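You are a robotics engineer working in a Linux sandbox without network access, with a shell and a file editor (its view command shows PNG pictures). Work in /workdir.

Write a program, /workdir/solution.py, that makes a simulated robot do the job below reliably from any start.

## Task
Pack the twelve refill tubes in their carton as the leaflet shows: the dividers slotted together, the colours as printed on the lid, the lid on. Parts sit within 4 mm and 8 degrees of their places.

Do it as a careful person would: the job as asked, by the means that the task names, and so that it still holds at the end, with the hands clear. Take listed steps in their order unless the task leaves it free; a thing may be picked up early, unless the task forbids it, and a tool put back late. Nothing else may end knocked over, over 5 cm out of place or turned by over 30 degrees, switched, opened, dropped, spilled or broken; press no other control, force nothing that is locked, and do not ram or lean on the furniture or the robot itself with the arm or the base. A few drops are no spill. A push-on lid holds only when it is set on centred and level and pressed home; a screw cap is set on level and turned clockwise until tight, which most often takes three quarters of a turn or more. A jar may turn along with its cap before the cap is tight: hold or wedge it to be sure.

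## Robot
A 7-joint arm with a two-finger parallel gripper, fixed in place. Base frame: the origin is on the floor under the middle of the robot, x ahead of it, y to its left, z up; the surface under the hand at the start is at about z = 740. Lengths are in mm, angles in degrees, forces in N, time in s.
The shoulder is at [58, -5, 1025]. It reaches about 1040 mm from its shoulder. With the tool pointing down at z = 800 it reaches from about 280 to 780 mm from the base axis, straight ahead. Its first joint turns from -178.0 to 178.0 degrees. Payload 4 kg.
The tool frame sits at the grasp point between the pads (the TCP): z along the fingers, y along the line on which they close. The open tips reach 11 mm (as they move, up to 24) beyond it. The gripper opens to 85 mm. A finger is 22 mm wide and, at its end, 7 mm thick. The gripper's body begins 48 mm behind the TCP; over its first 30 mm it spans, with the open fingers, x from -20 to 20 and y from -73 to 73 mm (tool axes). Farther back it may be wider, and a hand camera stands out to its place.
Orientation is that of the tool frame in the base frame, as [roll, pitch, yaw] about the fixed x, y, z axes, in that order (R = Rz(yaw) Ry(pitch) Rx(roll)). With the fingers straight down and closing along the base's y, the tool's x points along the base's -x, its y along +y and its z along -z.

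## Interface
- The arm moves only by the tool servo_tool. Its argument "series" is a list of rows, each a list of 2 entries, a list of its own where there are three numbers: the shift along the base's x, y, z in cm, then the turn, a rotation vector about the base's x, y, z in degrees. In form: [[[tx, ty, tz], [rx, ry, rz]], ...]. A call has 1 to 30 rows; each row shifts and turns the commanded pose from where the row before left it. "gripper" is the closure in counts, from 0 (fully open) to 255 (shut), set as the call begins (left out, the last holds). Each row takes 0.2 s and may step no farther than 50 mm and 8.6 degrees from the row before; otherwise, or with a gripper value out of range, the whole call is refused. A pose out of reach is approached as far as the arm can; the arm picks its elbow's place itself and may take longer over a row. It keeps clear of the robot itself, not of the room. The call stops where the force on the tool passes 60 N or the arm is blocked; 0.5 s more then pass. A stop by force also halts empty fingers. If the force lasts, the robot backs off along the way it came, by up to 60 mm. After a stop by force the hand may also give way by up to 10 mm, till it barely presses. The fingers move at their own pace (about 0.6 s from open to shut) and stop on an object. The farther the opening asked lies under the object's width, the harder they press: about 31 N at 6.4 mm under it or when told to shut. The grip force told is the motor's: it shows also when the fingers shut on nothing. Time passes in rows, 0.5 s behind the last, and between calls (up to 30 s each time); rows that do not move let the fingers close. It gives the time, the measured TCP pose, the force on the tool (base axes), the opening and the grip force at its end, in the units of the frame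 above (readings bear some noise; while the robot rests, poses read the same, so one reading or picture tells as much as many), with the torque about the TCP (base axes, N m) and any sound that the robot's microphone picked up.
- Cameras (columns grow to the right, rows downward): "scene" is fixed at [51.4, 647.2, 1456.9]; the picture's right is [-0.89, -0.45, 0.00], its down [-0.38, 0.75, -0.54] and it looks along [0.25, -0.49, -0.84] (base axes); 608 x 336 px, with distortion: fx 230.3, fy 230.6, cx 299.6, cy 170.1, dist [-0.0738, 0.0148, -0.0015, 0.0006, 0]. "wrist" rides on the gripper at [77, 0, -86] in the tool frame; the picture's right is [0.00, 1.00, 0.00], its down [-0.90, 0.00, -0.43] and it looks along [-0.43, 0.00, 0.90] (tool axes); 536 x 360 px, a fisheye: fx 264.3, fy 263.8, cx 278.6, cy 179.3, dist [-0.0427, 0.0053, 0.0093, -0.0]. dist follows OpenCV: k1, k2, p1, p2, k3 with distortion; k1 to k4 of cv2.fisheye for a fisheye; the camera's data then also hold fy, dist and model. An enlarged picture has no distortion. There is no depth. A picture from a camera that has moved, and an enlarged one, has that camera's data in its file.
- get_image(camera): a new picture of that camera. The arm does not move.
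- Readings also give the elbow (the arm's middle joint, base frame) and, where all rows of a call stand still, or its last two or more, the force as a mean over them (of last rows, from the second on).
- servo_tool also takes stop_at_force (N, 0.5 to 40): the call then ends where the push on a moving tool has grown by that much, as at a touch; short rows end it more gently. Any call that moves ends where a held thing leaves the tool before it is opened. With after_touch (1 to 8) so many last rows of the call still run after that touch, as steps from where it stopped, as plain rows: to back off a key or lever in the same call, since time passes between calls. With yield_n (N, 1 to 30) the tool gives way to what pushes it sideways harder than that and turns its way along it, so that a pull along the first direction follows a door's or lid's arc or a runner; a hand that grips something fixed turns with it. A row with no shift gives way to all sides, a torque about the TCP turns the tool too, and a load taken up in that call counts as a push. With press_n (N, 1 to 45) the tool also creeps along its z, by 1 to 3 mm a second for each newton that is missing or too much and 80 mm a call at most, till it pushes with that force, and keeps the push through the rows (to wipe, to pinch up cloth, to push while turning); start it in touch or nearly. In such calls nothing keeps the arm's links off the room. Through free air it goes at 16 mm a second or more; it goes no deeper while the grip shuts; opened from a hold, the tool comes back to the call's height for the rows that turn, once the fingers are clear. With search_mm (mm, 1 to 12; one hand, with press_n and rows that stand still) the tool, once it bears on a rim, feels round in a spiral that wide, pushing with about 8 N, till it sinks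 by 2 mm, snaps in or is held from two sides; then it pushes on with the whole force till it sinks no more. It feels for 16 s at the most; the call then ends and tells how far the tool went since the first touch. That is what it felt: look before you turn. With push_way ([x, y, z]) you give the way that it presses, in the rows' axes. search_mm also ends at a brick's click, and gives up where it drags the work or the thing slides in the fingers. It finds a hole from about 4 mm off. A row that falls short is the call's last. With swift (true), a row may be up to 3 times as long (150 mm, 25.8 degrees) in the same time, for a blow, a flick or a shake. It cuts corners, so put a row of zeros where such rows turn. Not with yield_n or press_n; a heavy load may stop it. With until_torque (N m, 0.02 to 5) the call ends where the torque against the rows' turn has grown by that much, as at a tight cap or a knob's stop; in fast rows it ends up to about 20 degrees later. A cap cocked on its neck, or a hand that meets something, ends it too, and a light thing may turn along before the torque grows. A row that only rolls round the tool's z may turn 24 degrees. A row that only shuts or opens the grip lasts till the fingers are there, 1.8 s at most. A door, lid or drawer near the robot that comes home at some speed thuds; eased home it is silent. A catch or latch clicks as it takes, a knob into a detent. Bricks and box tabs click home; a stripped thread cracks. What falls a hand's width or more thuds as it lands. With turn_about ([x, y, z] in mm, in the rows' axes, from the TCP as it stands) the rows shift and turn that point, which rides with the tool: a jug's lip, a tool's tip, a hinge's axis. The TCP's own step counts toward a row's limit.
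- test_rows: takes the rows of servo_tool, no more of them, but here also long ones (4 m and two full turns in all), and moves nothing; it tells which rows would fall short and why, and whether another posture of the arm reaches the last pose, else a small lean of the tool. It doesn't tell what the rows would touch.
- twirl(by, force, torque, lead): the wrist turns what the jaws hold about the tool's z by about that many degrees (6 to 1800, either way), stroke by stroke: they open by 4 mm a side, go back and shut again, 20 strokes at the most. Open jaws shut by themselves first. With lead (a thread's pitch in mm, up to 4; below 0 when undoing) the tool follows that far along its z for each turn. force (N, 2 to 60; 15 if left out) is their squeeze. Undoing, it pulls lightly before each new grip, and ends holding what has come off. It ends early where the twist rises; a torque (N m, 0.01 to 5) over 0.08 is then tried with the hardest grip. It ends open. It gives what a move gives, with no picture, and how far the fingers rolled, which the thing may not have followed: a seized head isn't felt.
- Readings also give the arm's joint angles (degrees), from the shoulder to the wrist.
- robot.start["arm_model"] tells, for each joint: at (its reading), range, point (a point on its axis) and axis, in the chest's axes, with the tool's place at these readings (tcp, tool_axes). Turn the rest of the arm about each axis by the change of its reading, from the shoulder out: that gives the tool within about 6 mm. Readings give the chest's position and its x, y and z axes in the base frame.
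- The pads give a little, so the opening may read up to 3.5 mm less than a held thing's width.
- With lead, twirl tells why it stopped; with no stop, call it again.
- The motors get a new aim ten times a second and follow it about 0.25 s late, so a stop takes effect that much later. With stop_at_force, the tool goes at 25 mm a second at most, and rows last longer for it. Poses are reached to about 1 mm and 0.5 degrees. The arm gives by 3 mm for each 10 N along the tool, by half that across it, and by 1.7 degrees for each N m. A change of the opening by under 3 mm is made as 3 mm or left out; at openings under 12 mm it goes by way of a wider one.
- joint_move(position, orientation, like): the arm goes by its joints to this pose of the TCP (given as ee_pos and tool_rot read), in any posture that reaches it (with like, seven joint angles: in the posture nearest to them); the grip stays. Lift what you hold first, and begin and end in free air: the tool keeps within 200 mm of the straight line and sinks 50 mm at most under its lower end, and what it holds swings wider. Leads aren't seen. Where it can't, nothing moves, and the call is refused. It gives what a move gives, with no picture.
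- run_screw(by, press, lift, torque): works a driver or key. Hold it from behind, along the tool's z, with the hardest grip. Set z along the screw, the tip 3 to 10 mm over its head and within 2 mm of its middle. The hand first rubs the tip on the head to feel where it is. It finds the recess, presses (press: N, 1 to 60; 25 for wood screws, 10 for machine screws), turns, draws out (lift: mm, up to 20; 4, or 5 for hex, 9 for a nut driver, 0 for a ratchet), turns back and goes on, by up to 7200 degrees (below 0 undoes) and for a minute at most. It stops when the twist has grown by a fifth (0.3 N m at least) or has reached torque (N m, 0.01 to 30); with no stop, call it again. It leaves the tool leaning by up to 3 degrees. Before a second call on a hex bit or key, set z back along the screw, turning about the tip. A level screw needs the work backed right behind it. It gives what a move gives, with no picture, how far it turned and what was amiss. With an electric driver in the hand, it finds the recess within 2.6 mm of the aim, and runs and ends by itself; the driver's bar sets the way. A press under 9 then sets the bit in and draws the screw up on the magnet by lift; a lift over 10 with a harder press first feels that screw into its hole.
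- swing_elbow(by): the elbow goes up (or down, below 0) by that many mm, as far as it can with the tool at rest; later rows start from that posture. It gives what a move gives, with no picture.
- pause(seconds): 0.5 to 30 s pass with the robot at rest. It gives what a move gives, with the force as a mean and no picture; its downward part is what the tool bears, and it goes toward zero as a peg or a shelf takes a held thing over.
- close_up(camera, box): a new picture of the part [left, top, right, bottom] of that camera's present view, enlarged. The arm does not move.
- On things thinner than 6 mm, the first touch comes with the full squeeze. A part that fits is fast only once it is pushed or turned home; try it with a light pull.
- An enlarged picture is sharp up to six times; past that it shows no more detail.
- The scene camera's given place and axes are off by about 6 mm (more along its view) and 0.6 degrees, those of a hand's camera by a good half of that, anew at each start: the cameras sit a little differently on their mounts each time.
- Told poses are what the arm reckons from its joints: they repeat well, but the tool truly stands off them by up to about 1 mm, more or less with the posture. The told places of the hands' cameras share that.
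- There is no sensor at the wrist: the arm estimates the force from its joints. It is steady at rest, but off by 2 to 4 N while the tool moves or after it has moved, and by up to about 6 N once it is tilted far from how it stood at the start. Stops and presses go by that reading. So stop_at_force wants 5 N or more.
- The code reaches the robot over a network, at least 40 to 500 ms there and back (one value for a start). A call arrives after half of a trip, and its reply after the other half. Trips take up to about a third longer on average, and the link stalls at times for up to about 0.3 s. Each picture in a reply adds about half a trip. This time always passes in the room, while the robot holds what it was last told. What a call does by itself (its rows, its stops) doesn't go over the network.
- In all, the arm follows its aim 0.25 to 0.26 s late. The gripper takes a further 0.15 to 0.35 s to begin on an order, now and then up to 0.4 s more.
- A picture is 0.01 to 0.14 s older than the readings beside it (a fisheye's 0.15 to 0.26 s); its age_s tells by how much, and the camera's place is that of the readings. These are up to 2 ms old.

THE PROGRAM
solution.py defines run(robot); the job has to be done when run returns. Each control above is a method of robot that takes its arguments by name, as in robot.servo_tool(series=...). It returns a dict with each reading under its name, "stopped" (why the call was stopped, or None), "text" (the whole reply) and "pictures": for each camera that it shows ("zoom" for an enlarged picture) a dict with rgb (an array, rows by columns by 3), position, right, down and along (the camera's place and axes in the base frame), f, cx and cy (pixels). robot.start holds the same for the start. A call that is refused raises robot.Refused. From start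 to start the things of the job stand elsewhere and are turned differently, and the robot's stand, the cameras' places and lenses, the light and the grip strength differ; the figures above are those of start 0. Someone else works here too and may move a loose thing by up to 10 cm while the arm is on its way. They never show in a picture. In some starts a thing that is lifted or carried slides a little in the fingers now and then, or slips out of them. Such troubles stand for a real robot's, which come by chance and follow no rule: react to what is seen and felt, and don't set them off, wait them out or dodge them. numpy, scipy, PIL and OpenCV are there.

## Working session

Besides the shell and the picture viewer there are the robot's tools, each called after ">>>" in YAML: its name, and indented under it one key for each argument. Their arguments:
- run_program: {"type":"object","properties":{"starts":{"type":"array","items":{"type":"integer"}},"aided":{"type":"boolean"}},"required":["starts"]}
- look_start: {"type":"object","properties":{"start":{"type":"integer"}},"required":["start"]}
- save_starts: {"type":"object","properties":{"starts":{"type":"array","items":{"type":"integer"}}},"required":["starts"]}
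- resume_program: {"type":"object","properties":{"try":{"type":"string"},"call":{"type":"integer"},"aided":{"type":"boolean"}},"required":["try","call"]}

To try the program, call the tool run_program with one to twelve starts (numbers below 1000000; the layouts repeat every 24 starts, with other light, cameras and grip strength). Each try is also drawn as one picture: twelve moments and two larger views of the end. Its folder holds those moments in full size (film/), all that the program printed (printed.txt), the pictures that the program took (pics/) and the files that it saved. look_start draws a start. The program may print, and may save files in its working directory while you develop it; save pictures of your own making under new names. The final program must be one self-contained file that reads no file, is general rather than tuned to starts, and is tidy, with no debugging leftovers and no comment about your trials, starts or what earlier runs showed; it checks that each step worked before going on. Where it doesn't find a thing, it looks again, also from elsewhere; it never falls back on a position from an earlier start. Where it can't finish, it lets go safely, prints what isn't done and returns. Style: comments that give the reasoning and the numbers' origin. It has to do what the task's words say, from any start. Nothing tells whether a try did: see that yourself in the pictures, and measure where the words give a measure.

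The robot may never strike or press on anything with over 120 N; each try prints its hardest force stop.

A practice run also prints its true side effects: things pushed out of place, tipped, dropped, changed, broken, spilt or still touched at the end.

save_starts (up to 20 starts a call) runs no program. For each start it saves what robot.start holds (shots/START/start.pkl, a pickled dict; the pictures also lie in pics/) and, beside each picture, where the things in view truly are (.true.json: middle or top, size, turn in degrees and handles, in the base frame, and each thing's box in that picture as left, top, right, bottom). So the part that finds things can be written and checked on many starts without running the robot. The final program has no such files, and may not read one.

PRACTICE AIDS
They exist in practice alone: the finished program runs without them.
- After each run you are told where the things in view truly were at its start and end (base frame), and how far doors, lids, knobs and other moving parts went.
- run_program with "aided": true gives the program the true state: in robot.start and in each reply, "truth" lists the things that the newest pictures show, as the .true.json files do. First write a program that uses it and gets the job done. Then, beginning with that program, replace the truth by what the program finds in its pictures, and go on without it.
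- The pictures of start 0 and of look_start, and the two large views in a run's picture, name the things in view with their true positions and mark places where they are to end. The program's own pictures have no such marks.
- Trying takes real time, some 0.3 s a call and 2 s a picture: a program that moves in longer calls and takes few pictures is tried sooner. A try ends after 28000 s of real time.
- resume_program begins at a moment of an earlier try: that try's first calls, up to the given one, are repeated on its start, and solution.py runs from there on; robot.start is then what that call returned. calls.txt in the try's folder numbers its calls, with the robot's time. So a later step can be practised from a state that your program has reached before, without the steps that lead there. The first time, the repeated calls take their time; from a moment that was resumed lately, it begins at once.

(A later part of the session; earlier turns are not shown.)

```bash
cd /workdir; wc -l src/*.py; ls runs | tail -12; cat src/k_job.py
```

```text
   17 src/a_head.py
   23 src/b_const.py
   88 src/c_geom.py
   41 src/c_hand.py
   66 src/d_view.py
   62 src/e_sight.py
  179 src/f_fit.py
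  154 src/g_things.py
  114 src/h_arm.py
  501 src/i_parts.py
  209 src/j_bench.py
  426 src/k_job.py
 1880 total
023_start0
023_start17
023_start22
023_start5
024_start10
024_start14
024_start15
024_start19
024_start2
024_start20
024_start23
024_start3


# ---------------------------------------------------------------- the job

class Trouble(Exception):
    """A step went wrong in a way that looking and trying again may mend."""


class Impasse(Exception):
    """Nothing is left to try."""


def apart(a, b):
    """How far two poses differ, with a degree counted as 2 mm, as at a long part's end."""
    return float(np.linalg.norm(a.p - b.p) + 2 * np.linalg.norm(turn_of(a.R @ b.R.T)))


class Packer:
    # Overviews as (radius from the shoulder, azimuth from the carton): a near and a far ring, then the fringe.
    OVERVIEWS = ((340, 0), (340, 40), (540, 35), (540, 0), (540, -35), (340, -40))
    FRINGE = ((440, -20), (440, 20), (440, -65), (440, 60), (620, -35), (620, 30), (300, -75), (300, 70))

    def __init__(self, robot):
        self.robot, self.arm = robot, Arm(robot)
        self.reach = self.arm.reach
        self.bench = Bench(self.reach)
        self.mount, self.mat = np.zeros(6), None

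    # ---- moving

    def holds(self, grip):
        """The pads give, and a tube that hangs by its cap's edge reads thinner still."""
        return max(grip.width - 7, 1.2) < self.arm.opening < grip.width + 5

    def load(self):
        """Where the held part is taken to be."""
        return self.arm.tool * self.bench.grip.inverse()

    def check_hold(self):
        """The fingers close up on a part that slips out, and the move ends there."""
        bench, part = self.bench, self.bench.held
        if part and not self.holds(bench.grip):
            part.pose, part.lost = self.load(), True
            bench.held = bench.grip = None
            raise Trouble(f"the {part.name} slipped out of the fingers")

    def travel(self, goal):
        """Up, across and down to the goal."""
        bench, arm = self.bench, self.arm
        for _ in range(3):
            start, end = (bench.lifted(tool, arm.opening) for tool in (arm.tool, goal))
            poses = bench.way_across(arm, start, end)
            if start.p[2] > arm.tool.p[2] + 1:
                poses = arm.way(arm.tool, start, 20.0, arc=False) + poses
            if end.p[2] > goal.p[2] + 1:
                poses += arm.way(end, goal, arc=False)
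            arrived = arm.follow(poses)
            self.check_hold()
            arm.raise_elbow()
            if arrived:
                return
        raise Trouble("the arm did not get through: " + str(arm.last["stopped"] or "out of reach"))

    def feel(self, *goals, force=8):
        """Lines up over the first goal and feels its way through them at 20 mm/s; gives how far short it ended.
        8 N is clear of the 4 N by which the force reading strays."""
        arm = self.arm
        arm.straight(Pose((*goals[0].p[:2], arm.tool.p[2]), goals[0].R))
        self.check_hold()
        legs = zip((arm.tool,) + goals, goals)
        arm.follow([pose for start, end in legs for pose in arm.way(start, end, 4.0, arc=False)], stop_at_force=force)
        self.check_hold()
        return float(np.linalg.norm(arm.tool.p - goals[-1].p))

    def rise(self, back=UP):
        """Backs off 20 mm, then goes up to where it passes over everything."""
        arm = self.arm
        clear = arm.tool.shifted(20 * back)
        arm.follow(arm.way(arm.tool, clear, 10.0, arc=False)
                   + arm.way(clear, self.bench.lifted(clear, arm.opening), 15.0, arc=False))
        self.check_hold()

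    def let_go(self, pose):
        """Opens just enough, and leaves the part to be looked at in the pose it was meant to have."""
        bench, part, grip = self.bench, self.bench.held, self.bench.grip
        self.arm.grip(grip.release)
        bench.held = bench.grip = None
        part.pose, part.known = pose, False
        self.rise(part.approach(pose, grip))

    # ---- looking

    def look(self):
        picture = self.robot.get_image(camera="wrist")["pictures"]["wrist"]
        sight = Sight(picture, self.arm.tool, self.arm.opening, self.mat).remount(self.mount)
        self.mat = sight.mat
        return sight

    def past_load(self, sight):
        part = self.bench.held
        return sight.without([self.load()(1.05 * box_corners(*part.body[0]))]) if part else sight

    def overview(self, radius, azimuth):
        """From 320 mm over the table. The camera looks 25 degrees back along the hand; the lean swings it outward."""
        azimuth = np.clip(azimuth, -110, 110)
        axes = hand_axes(azimuth, np.interp(radius, (340, 540), (8, 35)), azimuth)
        self.travel(Pose(self.reach.point(radius, azimuth, self.bench.table + 320), axes))
        return self.past_load(self.look())

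    def look_round(self, point):
        """Three close sights of a point, from its left, its front and its right."""
        radius, azimuth = self.reach.polar(point)
        sights = []
        for yaw, lean, back in ((-80, 0, 30), (0, 20, 50), (80, 0, 30)):
            spot = self.reach.point(np.clip(radius, 410, 640) - back, azimuth, self.bench.table + 185)
            self.travel(Pose(spot, hand_axes(azimuth + yaw, lean, azimuth)))
            sights.append(self.look())
        return sights

    def watch_tubes(self, sights, point):
        """Brings the loose tubes round a point up to date, for they may have been moved into the way."""
        plan = Plan(point, 130)
        for colour in COLOURS:
            for tube in self.bench.loose(colour)[:1]:
                tube.search(sights, plan)

    def find(self, thing):
        """Looks from over the thing's last place, then from ever farther overviews, till it is seen. A part
        that is not found as it should stand is taken to have fallen, and the round is made once more."""
        bench = self.bench
        azimuth = self.reach.polar(bench.carton.pose.p)[1]
        spots = [(radius, azimuth + by) for radius, by in self.FRINGE + self.OVERVIEWS]
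        if thing.pose:
            radius, toward = self.reach.polar(thing.pose.p)
            spots.sort(key=lambda spot: np.linalg.norm(self.reach.point(spot[0] + 90, spot[1], 0) - thing.pose.p))
            spots[:0] = [(np.clip(radius - 110, 320, 620), toward + by) for by in (-7, 7)]
        for _ in range(2):
            sights = []
            for radius, toward in spots:
                sights.append(self.overview(radius, toward))
                if thing.lost and len(sights) < 2:
                    continue
                thing.search(sights[-4:], Plan(self.reach.point(radius + 130, toward, 0), 450, 2.5))
                if thing.lost:
                    thing.search_fallen(sights[-3:], self.look_round)
                if thing.known:
                    return
            thing.lost = isinstance(thing, Part)
        raise Impasse(f"the {thing.name} was not found")

    def work_azimuth(self):
        """Which way the red and blue things on the mat lie in the scene camera's picture."""
        scene = Sight(self.robot.start["pictures"]["scene"])
        on_mat = cv2.blur(scene.fields["mat"], (25, 25)) > 0.3
        rows, columns = np.nonzero(on_mat & (np.maximum(scene.fields["red"], scene.fields["blue"]) > 0.7))
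        polar = map(self.reach.polar, scene.on_level(np.column_stack([columns, rows]), TABLE + TUBE_HEIGHT / 2))
        near = [azimuth for radius, azimuth in polar if 300 < radius < 950 and abs(azimuth) < 110]
        return float(np.percentile(near, 75) if len(near) > 20 else self.reach.polar(self.arm.tool.p)[1])

    def survey(self):
        """Finds the carton, calibrates the camera on it, and finds everything round it."""
        bench, carton = self.bench, self.bench.carton
        sights = []
        for azimuth in self.work_azimuth() + np.array([0, 35, -35, 70, -70, 105, -105]):
            sights.append(self.overview(430, azimuth))
            carton.search(sights, Plan(self.reach.point(600, azimuth, 0), 450, 2.5))
            if carton.known:
                break
        else:
            raise Impasse("the carton was not found")
        azimuth = self.reach.polar(carton.pose.p)[1]
        sights += [self.overview(radius, azimuth + by) for radius, by in self.OVERVIEWS]
        middle = self.reach.point(600, azimuth, 0)
        bench.leaflet.search(sights, Plan(middle, 500, 4.0))
        sights += self.look_round(carton.pose.p)
        self.mount, carton.pose = calibrate(sights, carton.pose)
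        bench.table = carton.pose.p[2]
        sights = [sight.remount(self.mount) for sight in sights]
        LOG('mount', self.mount, carton.pose, fit(sights, carton_outline, carton.pose)[1:])
        plan = Plan(middle, 600, 2.5)
        bench.note_bare_mat(sights, plan)
        for thing in [bench.lid, *bench.racks] + bench.tubes[::4]:
            thing.search(sights, plan)
        LOG('unknown', [part.name for part in bench.parts if not part.known])
        if not bench.lid.known:
            self.find(bench.lid)

    # ---- taking and putting

    def choose(self, parts, place):
        """A part and a grip for it, and whether it can go straight to the place or has to be set down on the way.
        Where none can be taken, one is slid to where that may go better."""
        bench = self.bench
        # Far parts are held askew, which the carton's middle leaves more room for than its ends.
        order = 1 if abs(place.p[0]) > 2.2 * PITCH else -1
        known = sorted((part for part in parts if part.known), key=lambda part: order * self.reach.polar(part.pose.p)[0])
        strays = [part for part in known if not part.is_ready() or bench.carton.covers(part.pose.p)]
        for group in (strays, known):
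            for part in group:
                grip = part.is_ready() and bench.plan(part, part.pose, [bench.carton.pose * place], part.drop)
                if grip:
                    return part, grip, True
            for part in group:
                for targets, drop in bench.rests(part):
                    grip = bench.plan(part, part.pose, targets, drop)
                    if grip:
                        return part, grip, False
        for part in known:
            if (part is bench.lid or not stands(part.pose)) and any(self.slide(part, shift) for shift in bench.ways_out(part)):
                part.known, part.lost = False, not part.is_ready()
                raise Trouble(f"the {part.name} could not be taken where it lay")
        raise Impasse(f"there is no way to take the {parts[0].name}")

    def slide(self, part, shift):
        """Drags a part along with the fingertips resting on it; False if the hand has no way there.
        12 mm open, both tips stand on a tube's cap and keep it from tipping."""
        bench, arm = self.bench, self.arm
        touch = bench.best_touch(part, shift, 12.0)
        LOG('SLIDE', part.name, shift, touch)
        if not touch:
            return False
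        arm.grip(touch.width)
        self.travel(bench.raised(touch, touch.width))
        if self.feel(touch.shifted(UP)) < 4:
            arm.follow([arm.tool] * 4, press_n=7, push_way=[0, 0, -1])
            start = arm.tool.p
            # Against the friction the arm stays up to 2 mm behind, which the next stroke makes up for.
            for _ in range(4):
                rest = (start + shift - arm.tool.p) * (1, 1, 0)
                if np.linalg.norm(rest) < 0.7 or np.linalg.norm(arm.last["contact_force"]) > 20:
                    break
                arm.straight(arm.tool.shifted(rest), step=4.0, press_n=7, push_way=[0, 0, -1])
            part.pose = part.pose.shifted((arm.tool.p - start) * (1, 1, 0))
        self.rise()
        return True

    def take(self, part, grip):
        """Looks at the part from above and again between the fingers, and closes them."""
        bench, arm = self.bench, self.arm
        if abs(arm.opening - grip.spread) > 2:
            arm.grip(grip.spread)
        self.travel(bench.way_in(part, part.pose, grip)[0])
        sights, expected = [self.look()], part.pose
        self.watch_tubes(sights, expected.p)
        if part.is_ready():
            part.note(part.confirm(sights, part.pose))
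        if not part.known or apart(part.pose, expected) > 10:
            raise Trouble(f"the {part.name} was not where it had been seen")
        _, near, tool = bench.way_in(part, part.pose, grip)
        if bench.room(tool, grip.spread, bench.around(part)) < -0.5:
            raise Trouble(f"something stood too near the {part.name}")
        # Fingertips that are meant to touch the table aim 2.5 mm lower, to be sure that they do.
        lower = 2.5 if lowest(hand_boxes(grip.width), tool) < bench.table + 1 else 0.0
        if self.feel(near, tool.shifted(-UP * lower)) > 3 + lower or part.has_left(self.look()):
            fault = f"the {part.name} was not between the fingers"
        else:
            arm.grip(0)
            if self.holds(grip):
                bench.held, bench.grip, part.known = part, part.settled(grip.at(part.pose.inverse() * arm.tool)), False
                return
            fault = f"the fingers closed to {arm.opening:.0f} mm on the {part.name}"
            arm.grip(grip.spread)
        part.known, part.lost = False, not part.is_ready()
        self.rise(part.approach(part.pose, grip))
        raise Trouble(fault)

    def aim(self, part, place):
        """Brings the held part near its place, and looks at both. Gives the pose that it is to have, and how
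        far short of that the fingers have to let go."""
        bench, carton = self.bench, self.bench.carton
        for _ in range(4):
            if not carton.known:
                self.find(carton)
            _, target, height = bench.best_put(part, bench.grip, [carton.pose * place], part.drop)
            if not target:
                raise Trouble(f"there is no way to put the {part.name} in as it is held")
            sights, expected, grip = [], carton.pose, bench.grip
            for _ in range(3):
                self.travel(bench.viewpoint(sights) if sights else bench.raised(target * grip, grip.width, part, grip))
                sight = self.look()
                LOG('HELD', self.robot.n, part.name, self.load())
                seen = part.in_hand(sight, self.load())
                if seen:
                    LOG('in hand', self.load().local(seen.p), turn_of(self.load().R.T @ seen.R))
                    bench.grip = grip.at(seen.inverse() * self.arm.tool)
                sights.append(self.past_load(sight))
                carton.note(carton.confirm(sights, expected))
                if carton.known:
                    break
            if carton.known and apart(carton.pose, expected) < 8 and apart(bench.grip, grip) < 8:
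                return carton.pose * expected.inverse() * target, height
        raise Trouble("the carton was not where it had been seen")

    def put(self, part, place):
        """Lowers the part into its place, lets go if it got there, and looks where it is."""
        bench, arm, carton = self.bench, self.arm, self.bench.carton
        target, height = self.aim(part, place)
        grip, goal = bench.grip, target * bench.grip
        # Aiming 1.5 mm low makes sure that a part which can reach the floor does.
        self.feel(goal.shifted(UP * (height or -1.5)))
        left = arm.tool.p[2] - goal.p[2]
        LOG('left', part.name, height, left)
        arrived = left < part.leeway
        if arrived and part is bench.lid:
            # Pressed home with 25 N, under which the arm gives 7.5 mm; if it goes all the way, nothing is under it.
            arrived = not arm.straight(goal.shifted(-UP * 14), step=2.0, stop_at_force=25)
            self.check_hold()
        elif arrived:
            arrived = not carton.has_left(self.past_load(self.look()))
        if not arrived:
            carton.known = False
            self.rise()
            raise Trouble(f"the {part.name} missed its place, {left:.0f} mm short of home")
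        self.let_go(target)
        if isinstance(part, Divider) and left > 3:
            self.tamp(target, grip)
        part.note(part.confirm([self.look()], target, FREE if part is bench.lid else None))
        part.lost = not part.known
        LOG('placed', part.known and (carton.pose * place).local(part.pose.p))

    def tamp(self, pose, grip):
        """Follows a divider that was let go early down with one of the shut fingertips."""
        self.arm.grip(0)
        left = self.feel(pose * Grip(grip.shifted((0, 3.5, 0)), 0, 0, 0).down_to(-2), force=15)
        LOG('tamped', left)
        self.rise()

    def set_down(self):
        """Puts the held part on the best of its resting places, else where it was taken."""
        bench, part, grip = self.bench, self.bench.held, self.bench.grip
        options = (bench.best_put(part, grip, targets, drop) for targets, drop in bench.rests(part))
        _, target, height = next((option for option in options if option[1]), (0, part.pose, 0.0))
        LOG('SET DOWN', part.name, target, height)
        self.travel(bench.raised(target * grip, grip.width, part, grip))
        self.watch_tubes([self.past_load(self.look())], target.p)
        if isinstance(part, Tube) and clearance(part.body, target, bench.obstacles()) < 0:
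            raise Trouble(f"the spot for the {part.name} was taken")
        left = self.feel((target * grip).shifted(UP * (height or -1.5)))
        LOG('left', left)
        self.let_go(target)
        part.note(part.confirm([self.look()], target) if stands(target) else None)
        part.lost = not part.known

    def install(self, parts, place):
        """Brings one of these parts to the place; after a mishap it takes stock and goes on from there."""
        bench = self.bench
        if bench.packed_at(place):
            return
        parts = [part for part in parts if not part.packed]
        for _ in range(12):
            try:
                if bench.held:
                    self.set_down()
                if not bench.carton.known or any(part.lost for part in parts if part is not bench.lid):
                    self.find(bench.carton)
                for part in parts:
                    if not part.known and (part.pose or not any(other.known for other in parts)):
                        self.find(part)
                    if part.sits(place):
                        part.packed, part.place = True, place
                        return
                part, grip, direct = self.choose(parts, place)
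                LOG('TAKE', part.name, part.pose, direct)
                self.take(part, grip)
                self.rise()
                if direct:
                    self.put(part, place)
            except Trouble as trouble:
                print("Again:", trouble)
        raise Impasse(f"a {parts[0].name} would not go in")

    def inspect(self):
        """Looks at all tubes before the lid hides them, and gives those that stand off the middle of their cells.
        2.5 mm leaves 1.5 of the task's 4 to the camera's error."""
        bench, carton = self.bench, self.bench.carton
        sights = self.look_round(carton.pose.p)
        carton.note(carton.confirm(sights, carton.pose))
        if not carton.known:
            self.find(carton)
            sights = self.look_round(carton.pose.p)
        for tube in bench.tubes:
            tube.note(tube.confirm(sights, tube.now()))
            tube.packed = tube.sits(tube.place)
        LOG('inspect', [np.round(tube.off(tube.place)[:2], 1).tolist() if tube.known else None for tube in bench.tubes])
        return [tube for tube in bench.tubes if tube.packed and np.linalg.norm(tube.off(tube.place)) > 2.5]

    def pack(self):
        """In the leaflet's order: short dividers, long divider, back row, front row, lid."""
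        bench = self.bench
        self.survey()
        for parts in (bench.dividers[:-1], bench.dividers[-1:]):
            for place in parts[0].places:
                self.install(parts, place)
        away = bench.carton.pose.R[:, 1] @ (bench.carton.pose.p - self.reach.shoulder)
        cells = sorted(zip(Tube.places, bench.lid.colours), key=lambda cell: -away * cell[0].p[1])
        for rounds_left in (3, 2, 1, 0):
            for place, colour in cells:
                self.install(bench.loose(colour), place)
            askew = self.inspect()
            if not rounds_left or not askew and not bench.loose():
                break
            for tube in askew:
                self.slide(tube, (tube.now().p - tube.pose.p) * (1, 1, 0))
        if bench.loose():
            raise Impasse("the tubes would not stay in their cells")
        for tube in askew:
            print(f"Not done: a {tube.name} stays {np.linalg.norm(tube.off(tube.place)):.1f} mm off the middle of its cell")
        self.install([bench.lid], Lid.places[0])

    def withdraw(self):
        """Sets down what is still held and takes the hand well clear."""
        if self.bench.held:
            self.set_down()
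        self.rise()
        self.arm.straight(self.arm.tool.shifted(UP * 40))


def run(robot):
    packer = Packer(robot)
    for step in (packer.pack, packer.withdraw):
        try:
            step()
        except (Trouble, Impasse, robot.Refused) as reason:
            print("Stopped:", reason)
    left = [part.name for part in packer.bench.parts if not part.packed]
    print("Not packed: " + ", ".join(left) if left else "Packed.")
```

```bash
cd /workdir; cat src/j_bench.py
```

```text
# ---------------------------------------------------------------- what is on the table, and ways between

class Bench:
    """What is known of the table and the hand's load, and the poses and ways that keep the hand clear."""

    def __init__(self, reach):
        self.reach, self.table = reach, TABLE
        self.carton, self.leaflet, self.lid = Carton(self), Leaflet(self), Lid(self)
        self.racks = Rack(self, 30.0, 80.0), Rack(self, 75.0, 17.0)
        self.dividers = [Divider(self, self.racks[0], SHORT, k * RACK_PITCH) for k in range(-2, 3)]
        self.dividers.append(Divider(self, self.racks[1], LONG, 0.0))
        self.tubes = [Tube(self, colour) for colour in COLOURS for _ in range(4)]
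        self.parts = self.dividers + self.tubes + [self.lid]
        self.bare = np.zeros((0, 3))
        self.held = self.grip = None

    def loose(self, colour=None):
        return [tube for tube in self.tubes if colour in (None, tube.colour) and not tube.packed]

    def packed_at(self, place):
        return any(part.packed and part.place is place for part in self.parts)

    def obstacles(self, *without):
        """Points on all else; a thing that is missed in a picture may yet be where it was."""
        things = [thing for thing in self.parts + [self.carton, self.leaflet, *self.racks]
                  if thing.pose and not thing.lost and thing not in (self.held, *without)]
        return np.vstack([np.zeros((0, 3))] + [thing.now()(thing.shape) for thing in things])

    def note_bare_mat(self, sights, plan):
        """Spots in easy reach where something could be set down."""
        mat = plan.mean_under(plan.colour(sights, self.table, "mat"), sheet_of(30, 30), 0)
        spots = plan.xy[::8, ::8][mat[::8, ::8] > 0.8]
        self.bare = np.array([(*xy, self.table) for xy in spots if 400 < self.reach.polar(xy)[0] < 600]).reshape(-1, 3)

    def free_spots(self, part, count=4):
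        """The bare spots with most room, up to the 100 mm that a leaning hand needs; near ones first."""
        room = cKDTree(self.obstacles(part)[:, :2]).query(self.bare[:, :2])[0].clip(0, 100)
        spots = []
        for spot in self.bare[np.argsort(np.linalg.norm(self.bare - self.carton.pose.p, axis=1) / 8 - room)]:
            if len(spots) < count and all(np.linalg.norm(spot - other) > 60 for other in spots):
                spots.append(spot)
        return spots

    def room(self, tool, opening, points):
        """The gap between the hand and the points; the fingertips may just touch the table."""
        boxes = hand_boxes(opening)
        near = points[np.linalg.norm(points - tool((0, 0, -90)), axis=1) < 200]
        return min(clearance(boxes, tool, near), lowest(boxes, tool) - self.table + 2)

    def raised(self, tool, opening, part=None, grip=None):
        """The pose straight above at which the hand passes 18 mm over the carton's rim, and its load 32 mm,
        as that may slide down by 23."""
        low = lowest(hand_boxes(opening), tool) - 18
        if part:
            low = min(low, lowest(part.body, tool * grip.inverse()) - 32)
        return tool.shifted(UP * (self.table + CARTON[2] - low))

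    def lifted(self, tool, opening):
        """At least as high as that, with what the hand holds now."""
        return max(tool, self.raised(tool, opening, self.held, self.grip), key=lambda pose: pose.p[2])

    def strain(self, *tools):
        """A cost for postures near the arm's limits, infinite beyond them."""
        cost = 0.0
        for tool in tools:
            if not self.reach.allows(tool):
                return np.inf
            spare, _, twist, bend, roll = self.reach.posture(tool)
            cost = max(cost, (roll / 105) ** 4 + (twist / 70) ** 4 + 0.15 * max(25 - spare, 0) + 0.3 * max(25 - bend, 0))
        return cost

    def way_in(self, part, pose, grip):
        """Where the hand looks at a part from, where it begins the last stretch, and where it grips."""
        tool = pose * grip
        near = tool.shifted(30 * part.approach(pose, grip))
        return self.raised(near, grip.spread).shifted(UP * part.look_from), near, tool

    def around(self, part):
        """What the hand has to keep clear of when it takes a part; a racked one's grips allow for the rack."""
        return self.obstacles(part, *[part.rack] if isinstance(part, Divider) and part.racked else [])

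    def best_take(self, part, pose, grip, points, limit):
        """From which side to apply a grip, as (cost, grip); (limit, None) if no side costs less."""
        options = []
        for angle in part.turns(pose):
            turned = grip.at(Pose.flat(0, 0, 0, angle) * grip)
            if self.reach.allows(pose * turned):
                way = self.way_in(part, pose, turned)
                options.append((self.strain(*way, self.raised(way[2], grip.width, part, turned)), turned, way))
        best = (limit, None)
        for cost, turned, way in sorted(options, key=lambda option: option[0]):
            if cost >= best[0]:
                break
            gap = min(self.room(tool, grip.spread, points) for tool in way[1:])
            cost += 1.5 * max(7 - gap, 0)
            if gap > 0.5 and cost < best[0]:
                best = (cost, turned)
        return best

    def best_put(self, part, grip, targets, drop, limit=np.inf):
        """How to set a held part on one of the targets, as (cost, the target as the part is turned for it, the
        height over it, `drop` at most, at which the fingers still have room to open)."""
        points, options = self.obstacles(part), []
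        for target in targets:
            for turned in (spun(target, angle) for angle in part.turns(target)):
                if self.reach.allows(turned * grip):
                    options.append((self.strain(turned * grip, self.raised(turned * grip, grip.width, part, grip)), turned))
        best = (limit, None, None)
        for cost, target in sorted(options, key=lambda option: option[0]):
            def fits(height):
                return self.room((target * grip).shifted(UP * height), grip.release, points) > 1.5
            heights = [height for height in np.arange(drop, -0.1, -1) if cost + 0.5 * height < best[0]]
            if heights and fits(heights[0]):
                height = heights[bisect_left(heights, True, key=lambda height: not fits(height)) - 1]
                best = (cost + 0.5 * height, target, height)
        return best

    def plan(self, part, pose, targets, drop):
        """The grip that serves best both to take the part from a pose and to put it on one of the targets."""
        points = self.around(part) if pose is part.pose else self.obstacles(part)
        least, best = np.inf, None
        for cost, grip in sorted(part.grips(pose), key=lambda option: option[0]):
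            if cost >= least:
                break
            taking, turned = self.best_take(part, pose, grip, points, least - cost)
            if turned:
                putting, target, _ = self.best_put(part, part.settled(turned), targets, drop, least - cost - taking)
                if target:
                    least, best = cost + taking + putting, turned
        LOG('plan', part.name, pose, least, best and np.round(lean_and_yaw(best.R)[0]), best and best.p)
        return best

    def rests(self, part):
        """Lists of places to set a part down, each with the drop it allows: first those from which it can be
        packed, then those from which it can be brought to the first."""
        ready, halfway = part.rests()
        yield ready, 1.0
        points = self.obstacles(part)
        yield [pose for pose in halfway if clearance(part.body, pose, points) > -1 and self.plan(part, pose, ready, 1.0)], 9.0

    def best_touch(self, part, shift, opening):
        """The hand's pose with its tips on a part's top, from which it can make the shift; None if there is none."""
        points, top, options = self.obstacles(part), part.top(), []
        azimuth = self.reach.polar(top)[1]
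        for yaw, lean in product(range(0, 360, 15), range(0, 61, 10)):
            axes = hand_axes(yaw, lean, azimuth)
            tool = Grip(Pose(top - axes[:, 2] * tip_reach(opening), axes), opening, opening, opening).down_to(top[2])
            cost = self.strain(tool, tool.shifted(shift), self.raised(tool, opening)) + 2 * lean
            if cost < np.inf:
                gap = min(self.room(pose, opening, points) for pose in (tool, tool.shifted(shift)))
                options.append((cost + 1.5 * max(7 - gap, 0) if gap > 0.5 else np.inf, tool))
        return min((option for option in options if option[0] < np.inf), key=lambda o: o[0], default=(0, None))[1]

    def ways_out(self, part):
        """Level shifts of 70 mm that drag a part into nothing, those toward room and easy reach first."""
        points, options = self.obstacles(part), []
        for shift in (70 * heading(angle) for angle in range(0, 360, 20)):
            gaps = [clearance(part.body, part.pose.shifted(share * shift), points) for share in np.linspace(0, 1, 6)]
            if min(gaps) > min(gaps[0], 5) - 1:
                options.append((abs(self.reach.polar(part.top() + shift)[0] - 550) - min(gaps[-1], 40), shift))
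        return [shift for _, shift in sorted(options, key=lambda option: option[0])]

    def gap_to_all(self, opening):
        """A function that gives, for a raised pose of the hand, the gap that it and its load keep to all else."""
        part, grip = self.held, self.grip
        points = self.obstacles(part)
        tall = points[points[:, 2] > self.table + CARTON[2] + 5]

        def gap(tool):
            load = clearance(part.body, tool * grip.inverse(), tall) if part else np.inf
            return min(self.room(tool, opening, points), load)
        return gap

    def viewpoint(self, sights):
        """A new place near the last sight's from which a side and an end of the carton will show past the load."""
        sight, gap = sights[-1], self.gap_to_all(sights[-1].opening)
        rims = [self.carton.pose(edges.points) for edges in carton_outline()]

        def cost(shift):
            seen = [sight.sees(rim - shift).sum() for rim in rims]
            return np.linalg.norm(shift) / 15 - min(sum(seen[:2]), 50) - 3 * min(max(seen[2:]), 20)

        ticks = range(-180, 181, 30)
        spots = (sight.tool.shifted(shift) for shift in sorted(product(ticks, ticks, (0, 40)), key=cost))
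        return next((spot for spot in spots if all(np.linalg.norm(spot.p - s.tool.p) > 50 for s in sights)
                     and self.reach.allows(spot, 3) and gap(spot) > 12), sight.tool)

    def way_across(self, arm, start, end):
        """Poses between two raised ones; drawn in toward the robot where the leaflet is in the way."""
        gap = self.gap_to_all(arm.opening)

        def drawn_in(tool, by):
            radius, azimuth = self.reach.polar(tool.p)
            return Pose(self.reach.point(max(radius - by, min(radius, 420)), azimuth, tool.p[2]), tool.R)

        wanted, ways = min(15.0, gap(start), gap(end)) - 1, []
        for by in (0, 50, 100, 170, 250):
            a, b = drawn_in(start, by), drawn_in(end, by)
            poses = [self.lifted(tool, arm.opening) for tool in arm.way(a, b)]
            if by:
                poses = arm.way(start, a, arc=False) + poses + arm.way(b, end, arc=False)
            fault = sum(not self.reach.allows(tool, 3) for tool in poses) + max(wanted - min(map(gap, poses)), 0)
            ways.append((fault, poses))
            if not fault:
                break
        if min(w[0] for w in ways): LOG('way fault', [round(float(w[0]), 1) for w in ways])
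        return min(ways, key=lambda way: way[0])[1]
```

```bash
cd /workdir; cat src/a_head.py src/b_const.py src/c_geom.py src/c_hand.py src/h_arm.py
```

```text
"""Pack twelve refill tubes in their carton: short dividers, long divider, tubes, lid.

Lengths are in mm, angles in degrees, forces in N. Things are found by fitting their
known shapes to the wrist camera's pictures; every part is looked at just before it is
taken, again in the hand over the carton, and once more after it is let go.
"""
from bisect import bisect_left
from copy import copy
from itertools import product

import cv2
import numpy as np
from scipy import ndimage
from scipy.optimize import least_squares
from scipy.spatial import cKDTree
from scipy.spatial.transform import Rotation


# ---------------------------------------------------------------- the parts, measured

TABLE = 740.0                           # as the task gives it; the survey measures it
COLOURS = ("red", "blue", "yellow")
PITCH = 44.0                            # between grooves, between cells, between the lid's dots
CARTON = np.array([133.0, 53.0, 70.0])  # half length, half width, height
RIM = np.array([131.5, 51.5])           # the middle of the wall's cut edge
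FLOOR = 3.0                             # the carton's floor over the table
ROW = 22.25                             # a row of cells from the carton's middle
SHORT, LONG = 50.0, 129.5               # half lengths of the dividers
DIVIDER_HEIGHT, DIVIDER_THICKNESS = 40.0, 3.0
NOTCH = 20.0                            # how deep the dividers are slotted
RACK_HEIGHT, RACK_PITCH = 24.0, 32.0    # the dividers' holders, and the spacing of their slots
RACKED = 50.0                           # a racked divider's top over the table
TUBE_RADIUS, TUBE_HEIGHT = 16.0, 60.0   # the cap is the widest part
BODY_RADIUS, LABEL = 14.8, 7.2          # under the cap; the coloured label begins this high
LID = np.array([136.5, 57.0, 27.0])     # half length, half width, height
DOT_ROW, DOT_RADIUS = 30.8, 13.75       # the printed dots
BAR = np.array([41.0, 9.0, 27.0])       # the handle: half length, half width, top over the lid's
CAMERA = np.array([76.9, 0.0, -86.3])   # the wrist camera's told place in the tool frame
MAT = np.array([95.0, 122.0, 108.0])    # the table's green mat in neutral light
LEAFLET = np.array([210.0, 297.0, 27.0])  # an A3 sheet: half width, slant height, lean back in degrees

# ---------------------------------------------------------------- geometry

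UP = np.array([0.0, 0.0, 1.0])
FINGERS_DOWN = np.diag([1.0, -1.0, -1.0])


def wrap(angle, period=360.0):
    return (angle + period / 2) % period - period / 2


def unit(v):
    return v / np.maximum(np.linalg.norm(v, axis=-1, keepdims=True), 1e-9)


def heading(angle):
    return np.array([np.cos(np.radians(angle)), np.sin(np.radians(angle)), 0.0])


def bearing(v):
    return float(np.degrees(np.arctan2(v[1], v[0])))


def turn(vector):
    """Rotation matrix of a rotation vector given in degrees."""
    return cv2.Rodrigues(np.radians(np.asarray(vector, float)))[0]


def turn_of(matrix):
    return np.degrees(Rotation.from_matrix(matrix).as_rotvec())


def angle_between(a, b):
    return float(np.degrees(np.arccos(np.clip(unit(a) @ unit(b), -1, 1))))


class Pose:
    """A place and an orientation; called on points, it carries them to the outer frame."""

    def __init__(self, p=(0, 0, 0), R=np.eye(3)):
        self.p, self.R = np.array(p, float), np.array(R, float)

    @staticmethod
    def flat(x, y, z, yaw):
        return Pose((x, y, z), turn((0, 0, yaw)))

    def __call__(self, points):
        return np.asarray(points, float) @ self.R.T + self.p

    def __mul__(self, other):
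        return Pose(self(other.p), self.R @ other.R)

    def inverse(self):
        return Pose(-self.p @ self.R, self.R.T)

    def local(self, points):
        return (np.asarray(points, float) - self.p) @ self.R

    def shifted(self, by):
        return Pose(self.p + by, self.R)

    def nudged(self, six):
        """Shifted and turned along and about its own axes."""
        return self * Pose(six[:3], turn(six[3:]))

    def moved(self, six):
        """Shifted and turned along and about the outer axes."""
        return Pose(self.p + six[:3], turn(six[3:]) @ self.R)

    @property
    def yaw(self):
        return bearing(self.R[:, 0])

    @property
    def tilt(self):
        return angle_between(self.R[:, 2], UP)


def hand_axes(yaw, lean=0.0, toward=0.0):
    """Tool axes: fingers down, camera on the side `yaw`, tips swung by `lean` `toward` a bearing."""
    return turn(lean * heading(toward - 90)) @ turn((0, 0, yaw)) @ FINGERS_DOWN


def lean_and_yaw(R):
    """The reverse of hand_axes, with the lean as a rotation vector that turns along with the yaw."""
    lean = unit(np.cross(-UP, R[:, 2])) * angle_between(-UP, R[:, 2])
    yaw = bearing(turn(-lean) @ R[:, 0])
    return lean @ turn((0, 0, yaw)), yaw


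# ---------------------------------------------------------------- the hand's shape

def tip_reach(opening):
    """How far the fingertips stand beyond the TCP: they swing on 57 mm links, 11 mm when open."""
    return np.sqrt(57.15 ** 2 - (opening / 2 - 4.9) ** 2) - 32.6


def hand_boxes(opening):
    """The hand as boxes (low corner, high corner) in the tool frame; the camera sees the first nine."""
    tip, y = tip_reach(opening), opening / 2
    finger = [((-11, y, tip - 6.5), (11, y + 7, tip)),
              ((-11, y, tip - 42), (11, y + 13.3, tip - 6.5)),
              ((-19, y, tip - 62), (19, y + 33, tip - 42)),
              ((-19, 0.8 * y, -80), (19, max(y + 33, 63), tip - 62))]
    mirrored = [((x0, -y1, z0), (x1, -y0, z1)) for (x0, y0, z0), (x1, y1, z1) in finger]
    rest = [((-20, -40, -85), (20, 40, -48)),       # palm
            ((-52, -45, -150), (45, 45, -80)),      # motor
            ((45, -18, -130), (102, 18, -76)),      # camera
            ((40, -47, -180), (84, 47, -126)),      # the arm's own camera housing
            ((-50, -50, -350), (50, 50, -150))]     # wrist
    return np.array(finger + mirrored + rest, float)


def box_corners(low, high):
    return np.array([(x, y, z) for x in (low[0], high[0]) for y in (low[1], high[1]) for z in (low[2], high[2])])


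def lowest(boxes, frame):
    """The height of the lowest corner of boxes that ride on a frame."""
    return float(frame.p[2] + np.minimum(boxes[:, 0] * frame.R[2], boxes[:, 1] * frame.R[2]).sum(1).min())


def clearance(boxes, frame, points):
    """The least distance from the points to boxes that ride on `frame`; below 0 inside one."""
    if not len(points):
        return np.inf
    local = frame.local(points)[:, None]
    outside = np.maximum(boxes[:, 0] - local, local - boxes[:, 1])
    return float((np.linalg.norm(np.maximum(outside, 0), axis=-1) + np.minimum(outside.max(-1), 0)).min())

# ---------------------------------------------------------------- the arm

class Reach:
    """Where the arm gets to, from its link lengths; the elbow is taken to point up."""

    def __init__(self, start):
        model = start["arm_model"]
        chest = Pose(start["chest position"], np.array(start["chest axes"]).T)
        point = chest(model["point"])
        self.shoulder = np.append(point[0][:2], point[1][2])
        axis = np.array(model["axis"]) @ chest.R.T
        self.upper = abs((point[3] - point[1]) @ axis[2])
        self.fore = abs((point[5] - point[3]) @ axis[4])
        self.hand = float(np.linalg.norm(chest(model["tcp"]) - point[5]))

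    def polar(self, p):
        d = np.asarray(p)[:2] - self.shoulder[:2]
        return float(np.hypot(*d)), bearing(d)

    def point(self, radius, azimuth, z):
        return np.append(self.shoulder[:2] + radius * heading(azimuth)[:2], z)

    def posture(self, tool):
        """Spare length of the stretched arm, and the angles of joints 4 to 7."""
        wrist = tool.p - self.hand * tool.R[:, 2]
        radius, azimuth = self.polar(wrist)
        rise = wrist[2] - self.shoulder[2]
        a, b, span = self.upper, self.fore, np.hypot(radius, rise)
        elbow = np.arccos(np.clip((span ** 2 - a * a - b * b) / (2 * a * b), -1, 1))
        pitch = np.pi / 2 - np.arctan2(rise, radius) + np.arctan2(a * np.sin(elbow), b + a * np.cos(elbow))
        M = (turn((0, 0, azimuth)) @ turn((0, np.degrees(pitch), 0))).T @ tool.R
        return (a + b - span, np.degrees(elbow), bearing(M[:, 2]), angle_between(M[:, 2], UP),
                wrap(180 - bearing((-M[2, 0], M[2, 1]))))

    def elbow_height(self, tool):
        wrist = tool.p - self.hand * tool.R[:, 2] - self.shoulder
        a, b, span = self.upper, self.fore, np.linalg.norm(wrist)
        lift = np.arccos(np.clip((a * a + span ** 2 - b * b) / (2 * a * span), -1, 1))
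        return self.shoulder[2] + a * np.sin(np.arcsin(wrist[2] / span) + lift)

    def allows(self, tool, spare=8.0):
        """Inside the joints' ranges, and off the straight wrist where the servo would flail."""
        left, elbow, twist, bend, roll = self.posture(tool)
        return left >= spare and elbow < 135 and abs(twist) < 115 and 14 < bend < 108 and abs(roll) < 158


class Arm:
    """Moves to absolute poses through servo_tool, and keeps the last readings."""

    STILL = [[0.0, 0.0, 0.0], [0.0, 0.0, 0.0]]

    def __init__(self, robot):
        self.robot = robot
        self.reach = Reach(robot.start)
        self.last = robot.start

    @property
    def tool(self):
        axes = Rotation.from_euler("xyz", self.last["tool_rot"], degrees=True).as_matrix()
        return Pose(self.last["ee_pos"], axes)

    @property
    def opening(self):
        return self.last["gripper_width"]

    def way(self, start, goal, step=40.0, arc=True):
        """Poses from start to goal: round the shoulder, and turning the way that keeps joint 7 off its stop."""
        (lean0, yaw0), (lean1, yaw1) = lean_and_yaw(start.R), lean_and_yaw(goal.R)
        (r0, a0), (r1, a1) = self.reach.polar(start.p), self.reach.polar(goal.p)
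        spin = wrap(yaw1 - yaw0)
        if arc:
            now = self.last["joint angles"][6]
            roll = self.reach.posture(goal)[4] - now - wrap(self.reach.posture(start)[4] - now)
            spin += 360 * round((roll + a1 - a0 - spin) / 360)
        length = max(np.linalg.norm(goal.p - start.p), arc * np.radians(abs(a1 - a0)) * max(r0, r1))
        count = max(length / step, (abs(spin) + np.linalg.norm(lean1 - lean0)) / 7.5)
        # A long move starts and ends with a row of half the length, so that nothing is jerked.
        shares = np.ones(max(1, int(np.ceil(count - 1e-6))))
        if len(shares) > 2 and step > 10:
            shares = np.concatenate([[0.5], shares[1:], [0.5]])
        poses = []
        for s in np.cumsum(shares) / shares.sum():
            p = start.p + s * (goal.p - start.p)
            if arc:
                p = self.reach.point(r0 + s * (r1 - r0), a0 + s * (a1 - a0), p[2])
            poses.append(Pose(p, turn((0, 0, yaw0 + s * spin)) @ turn(lean0 + s * (lean1 - lean0)) @ FINGERS_DOWN))
        return poses

    def follow(self, poses, rest=1, **options):
        """Runs through the poses; False if the robot stopped or fell short on the way."""
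        rows, before = [], self.tool
        for pose in poses:
            rows.append([((pose.p - before.p) / 10).tolist(), turn_of(pose.R @ before.R.T).tolist()])
            before = pose
        rows += [self.STILL] * rest
        for first in range(0, len(rows), 30):
            self.last = self.robot.servo_tool(series=rows[first:first + 30], **options)
            if self.last["stopped"] or np.linalg.norm(self.tool.p - poses[min(first + 29, len(poses) - 1)].p) > 6:
                return False
        return True

    def straight(self, goal, step=30.0, **options):
        return self.follow(self.way(self.tool, goal, step, arc=False), **options)

    def raise_elbow(self):
        """The servo shares each turn of the hand with the elbow, which so creeps sideways and down."""
        if self.last["elbow"][2] < self.reach.elbow_height(self.tool) - 30:
            self.last = self.robot.swing_elbow(by=300)

    def grip(self, opening):
        """Counts for an opening, from the gripper's own readings; 0 shuts it with the full squeeze."""
        counts = np.interp(opening, (0, 2.9, 18.0, 33.3, 42.8, 85.1), (255, 245, 200, 155, 128, 0))
        self.last = self.robot.servo_tool(series=[self.STILL], gripper=int(round(counts)))
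```

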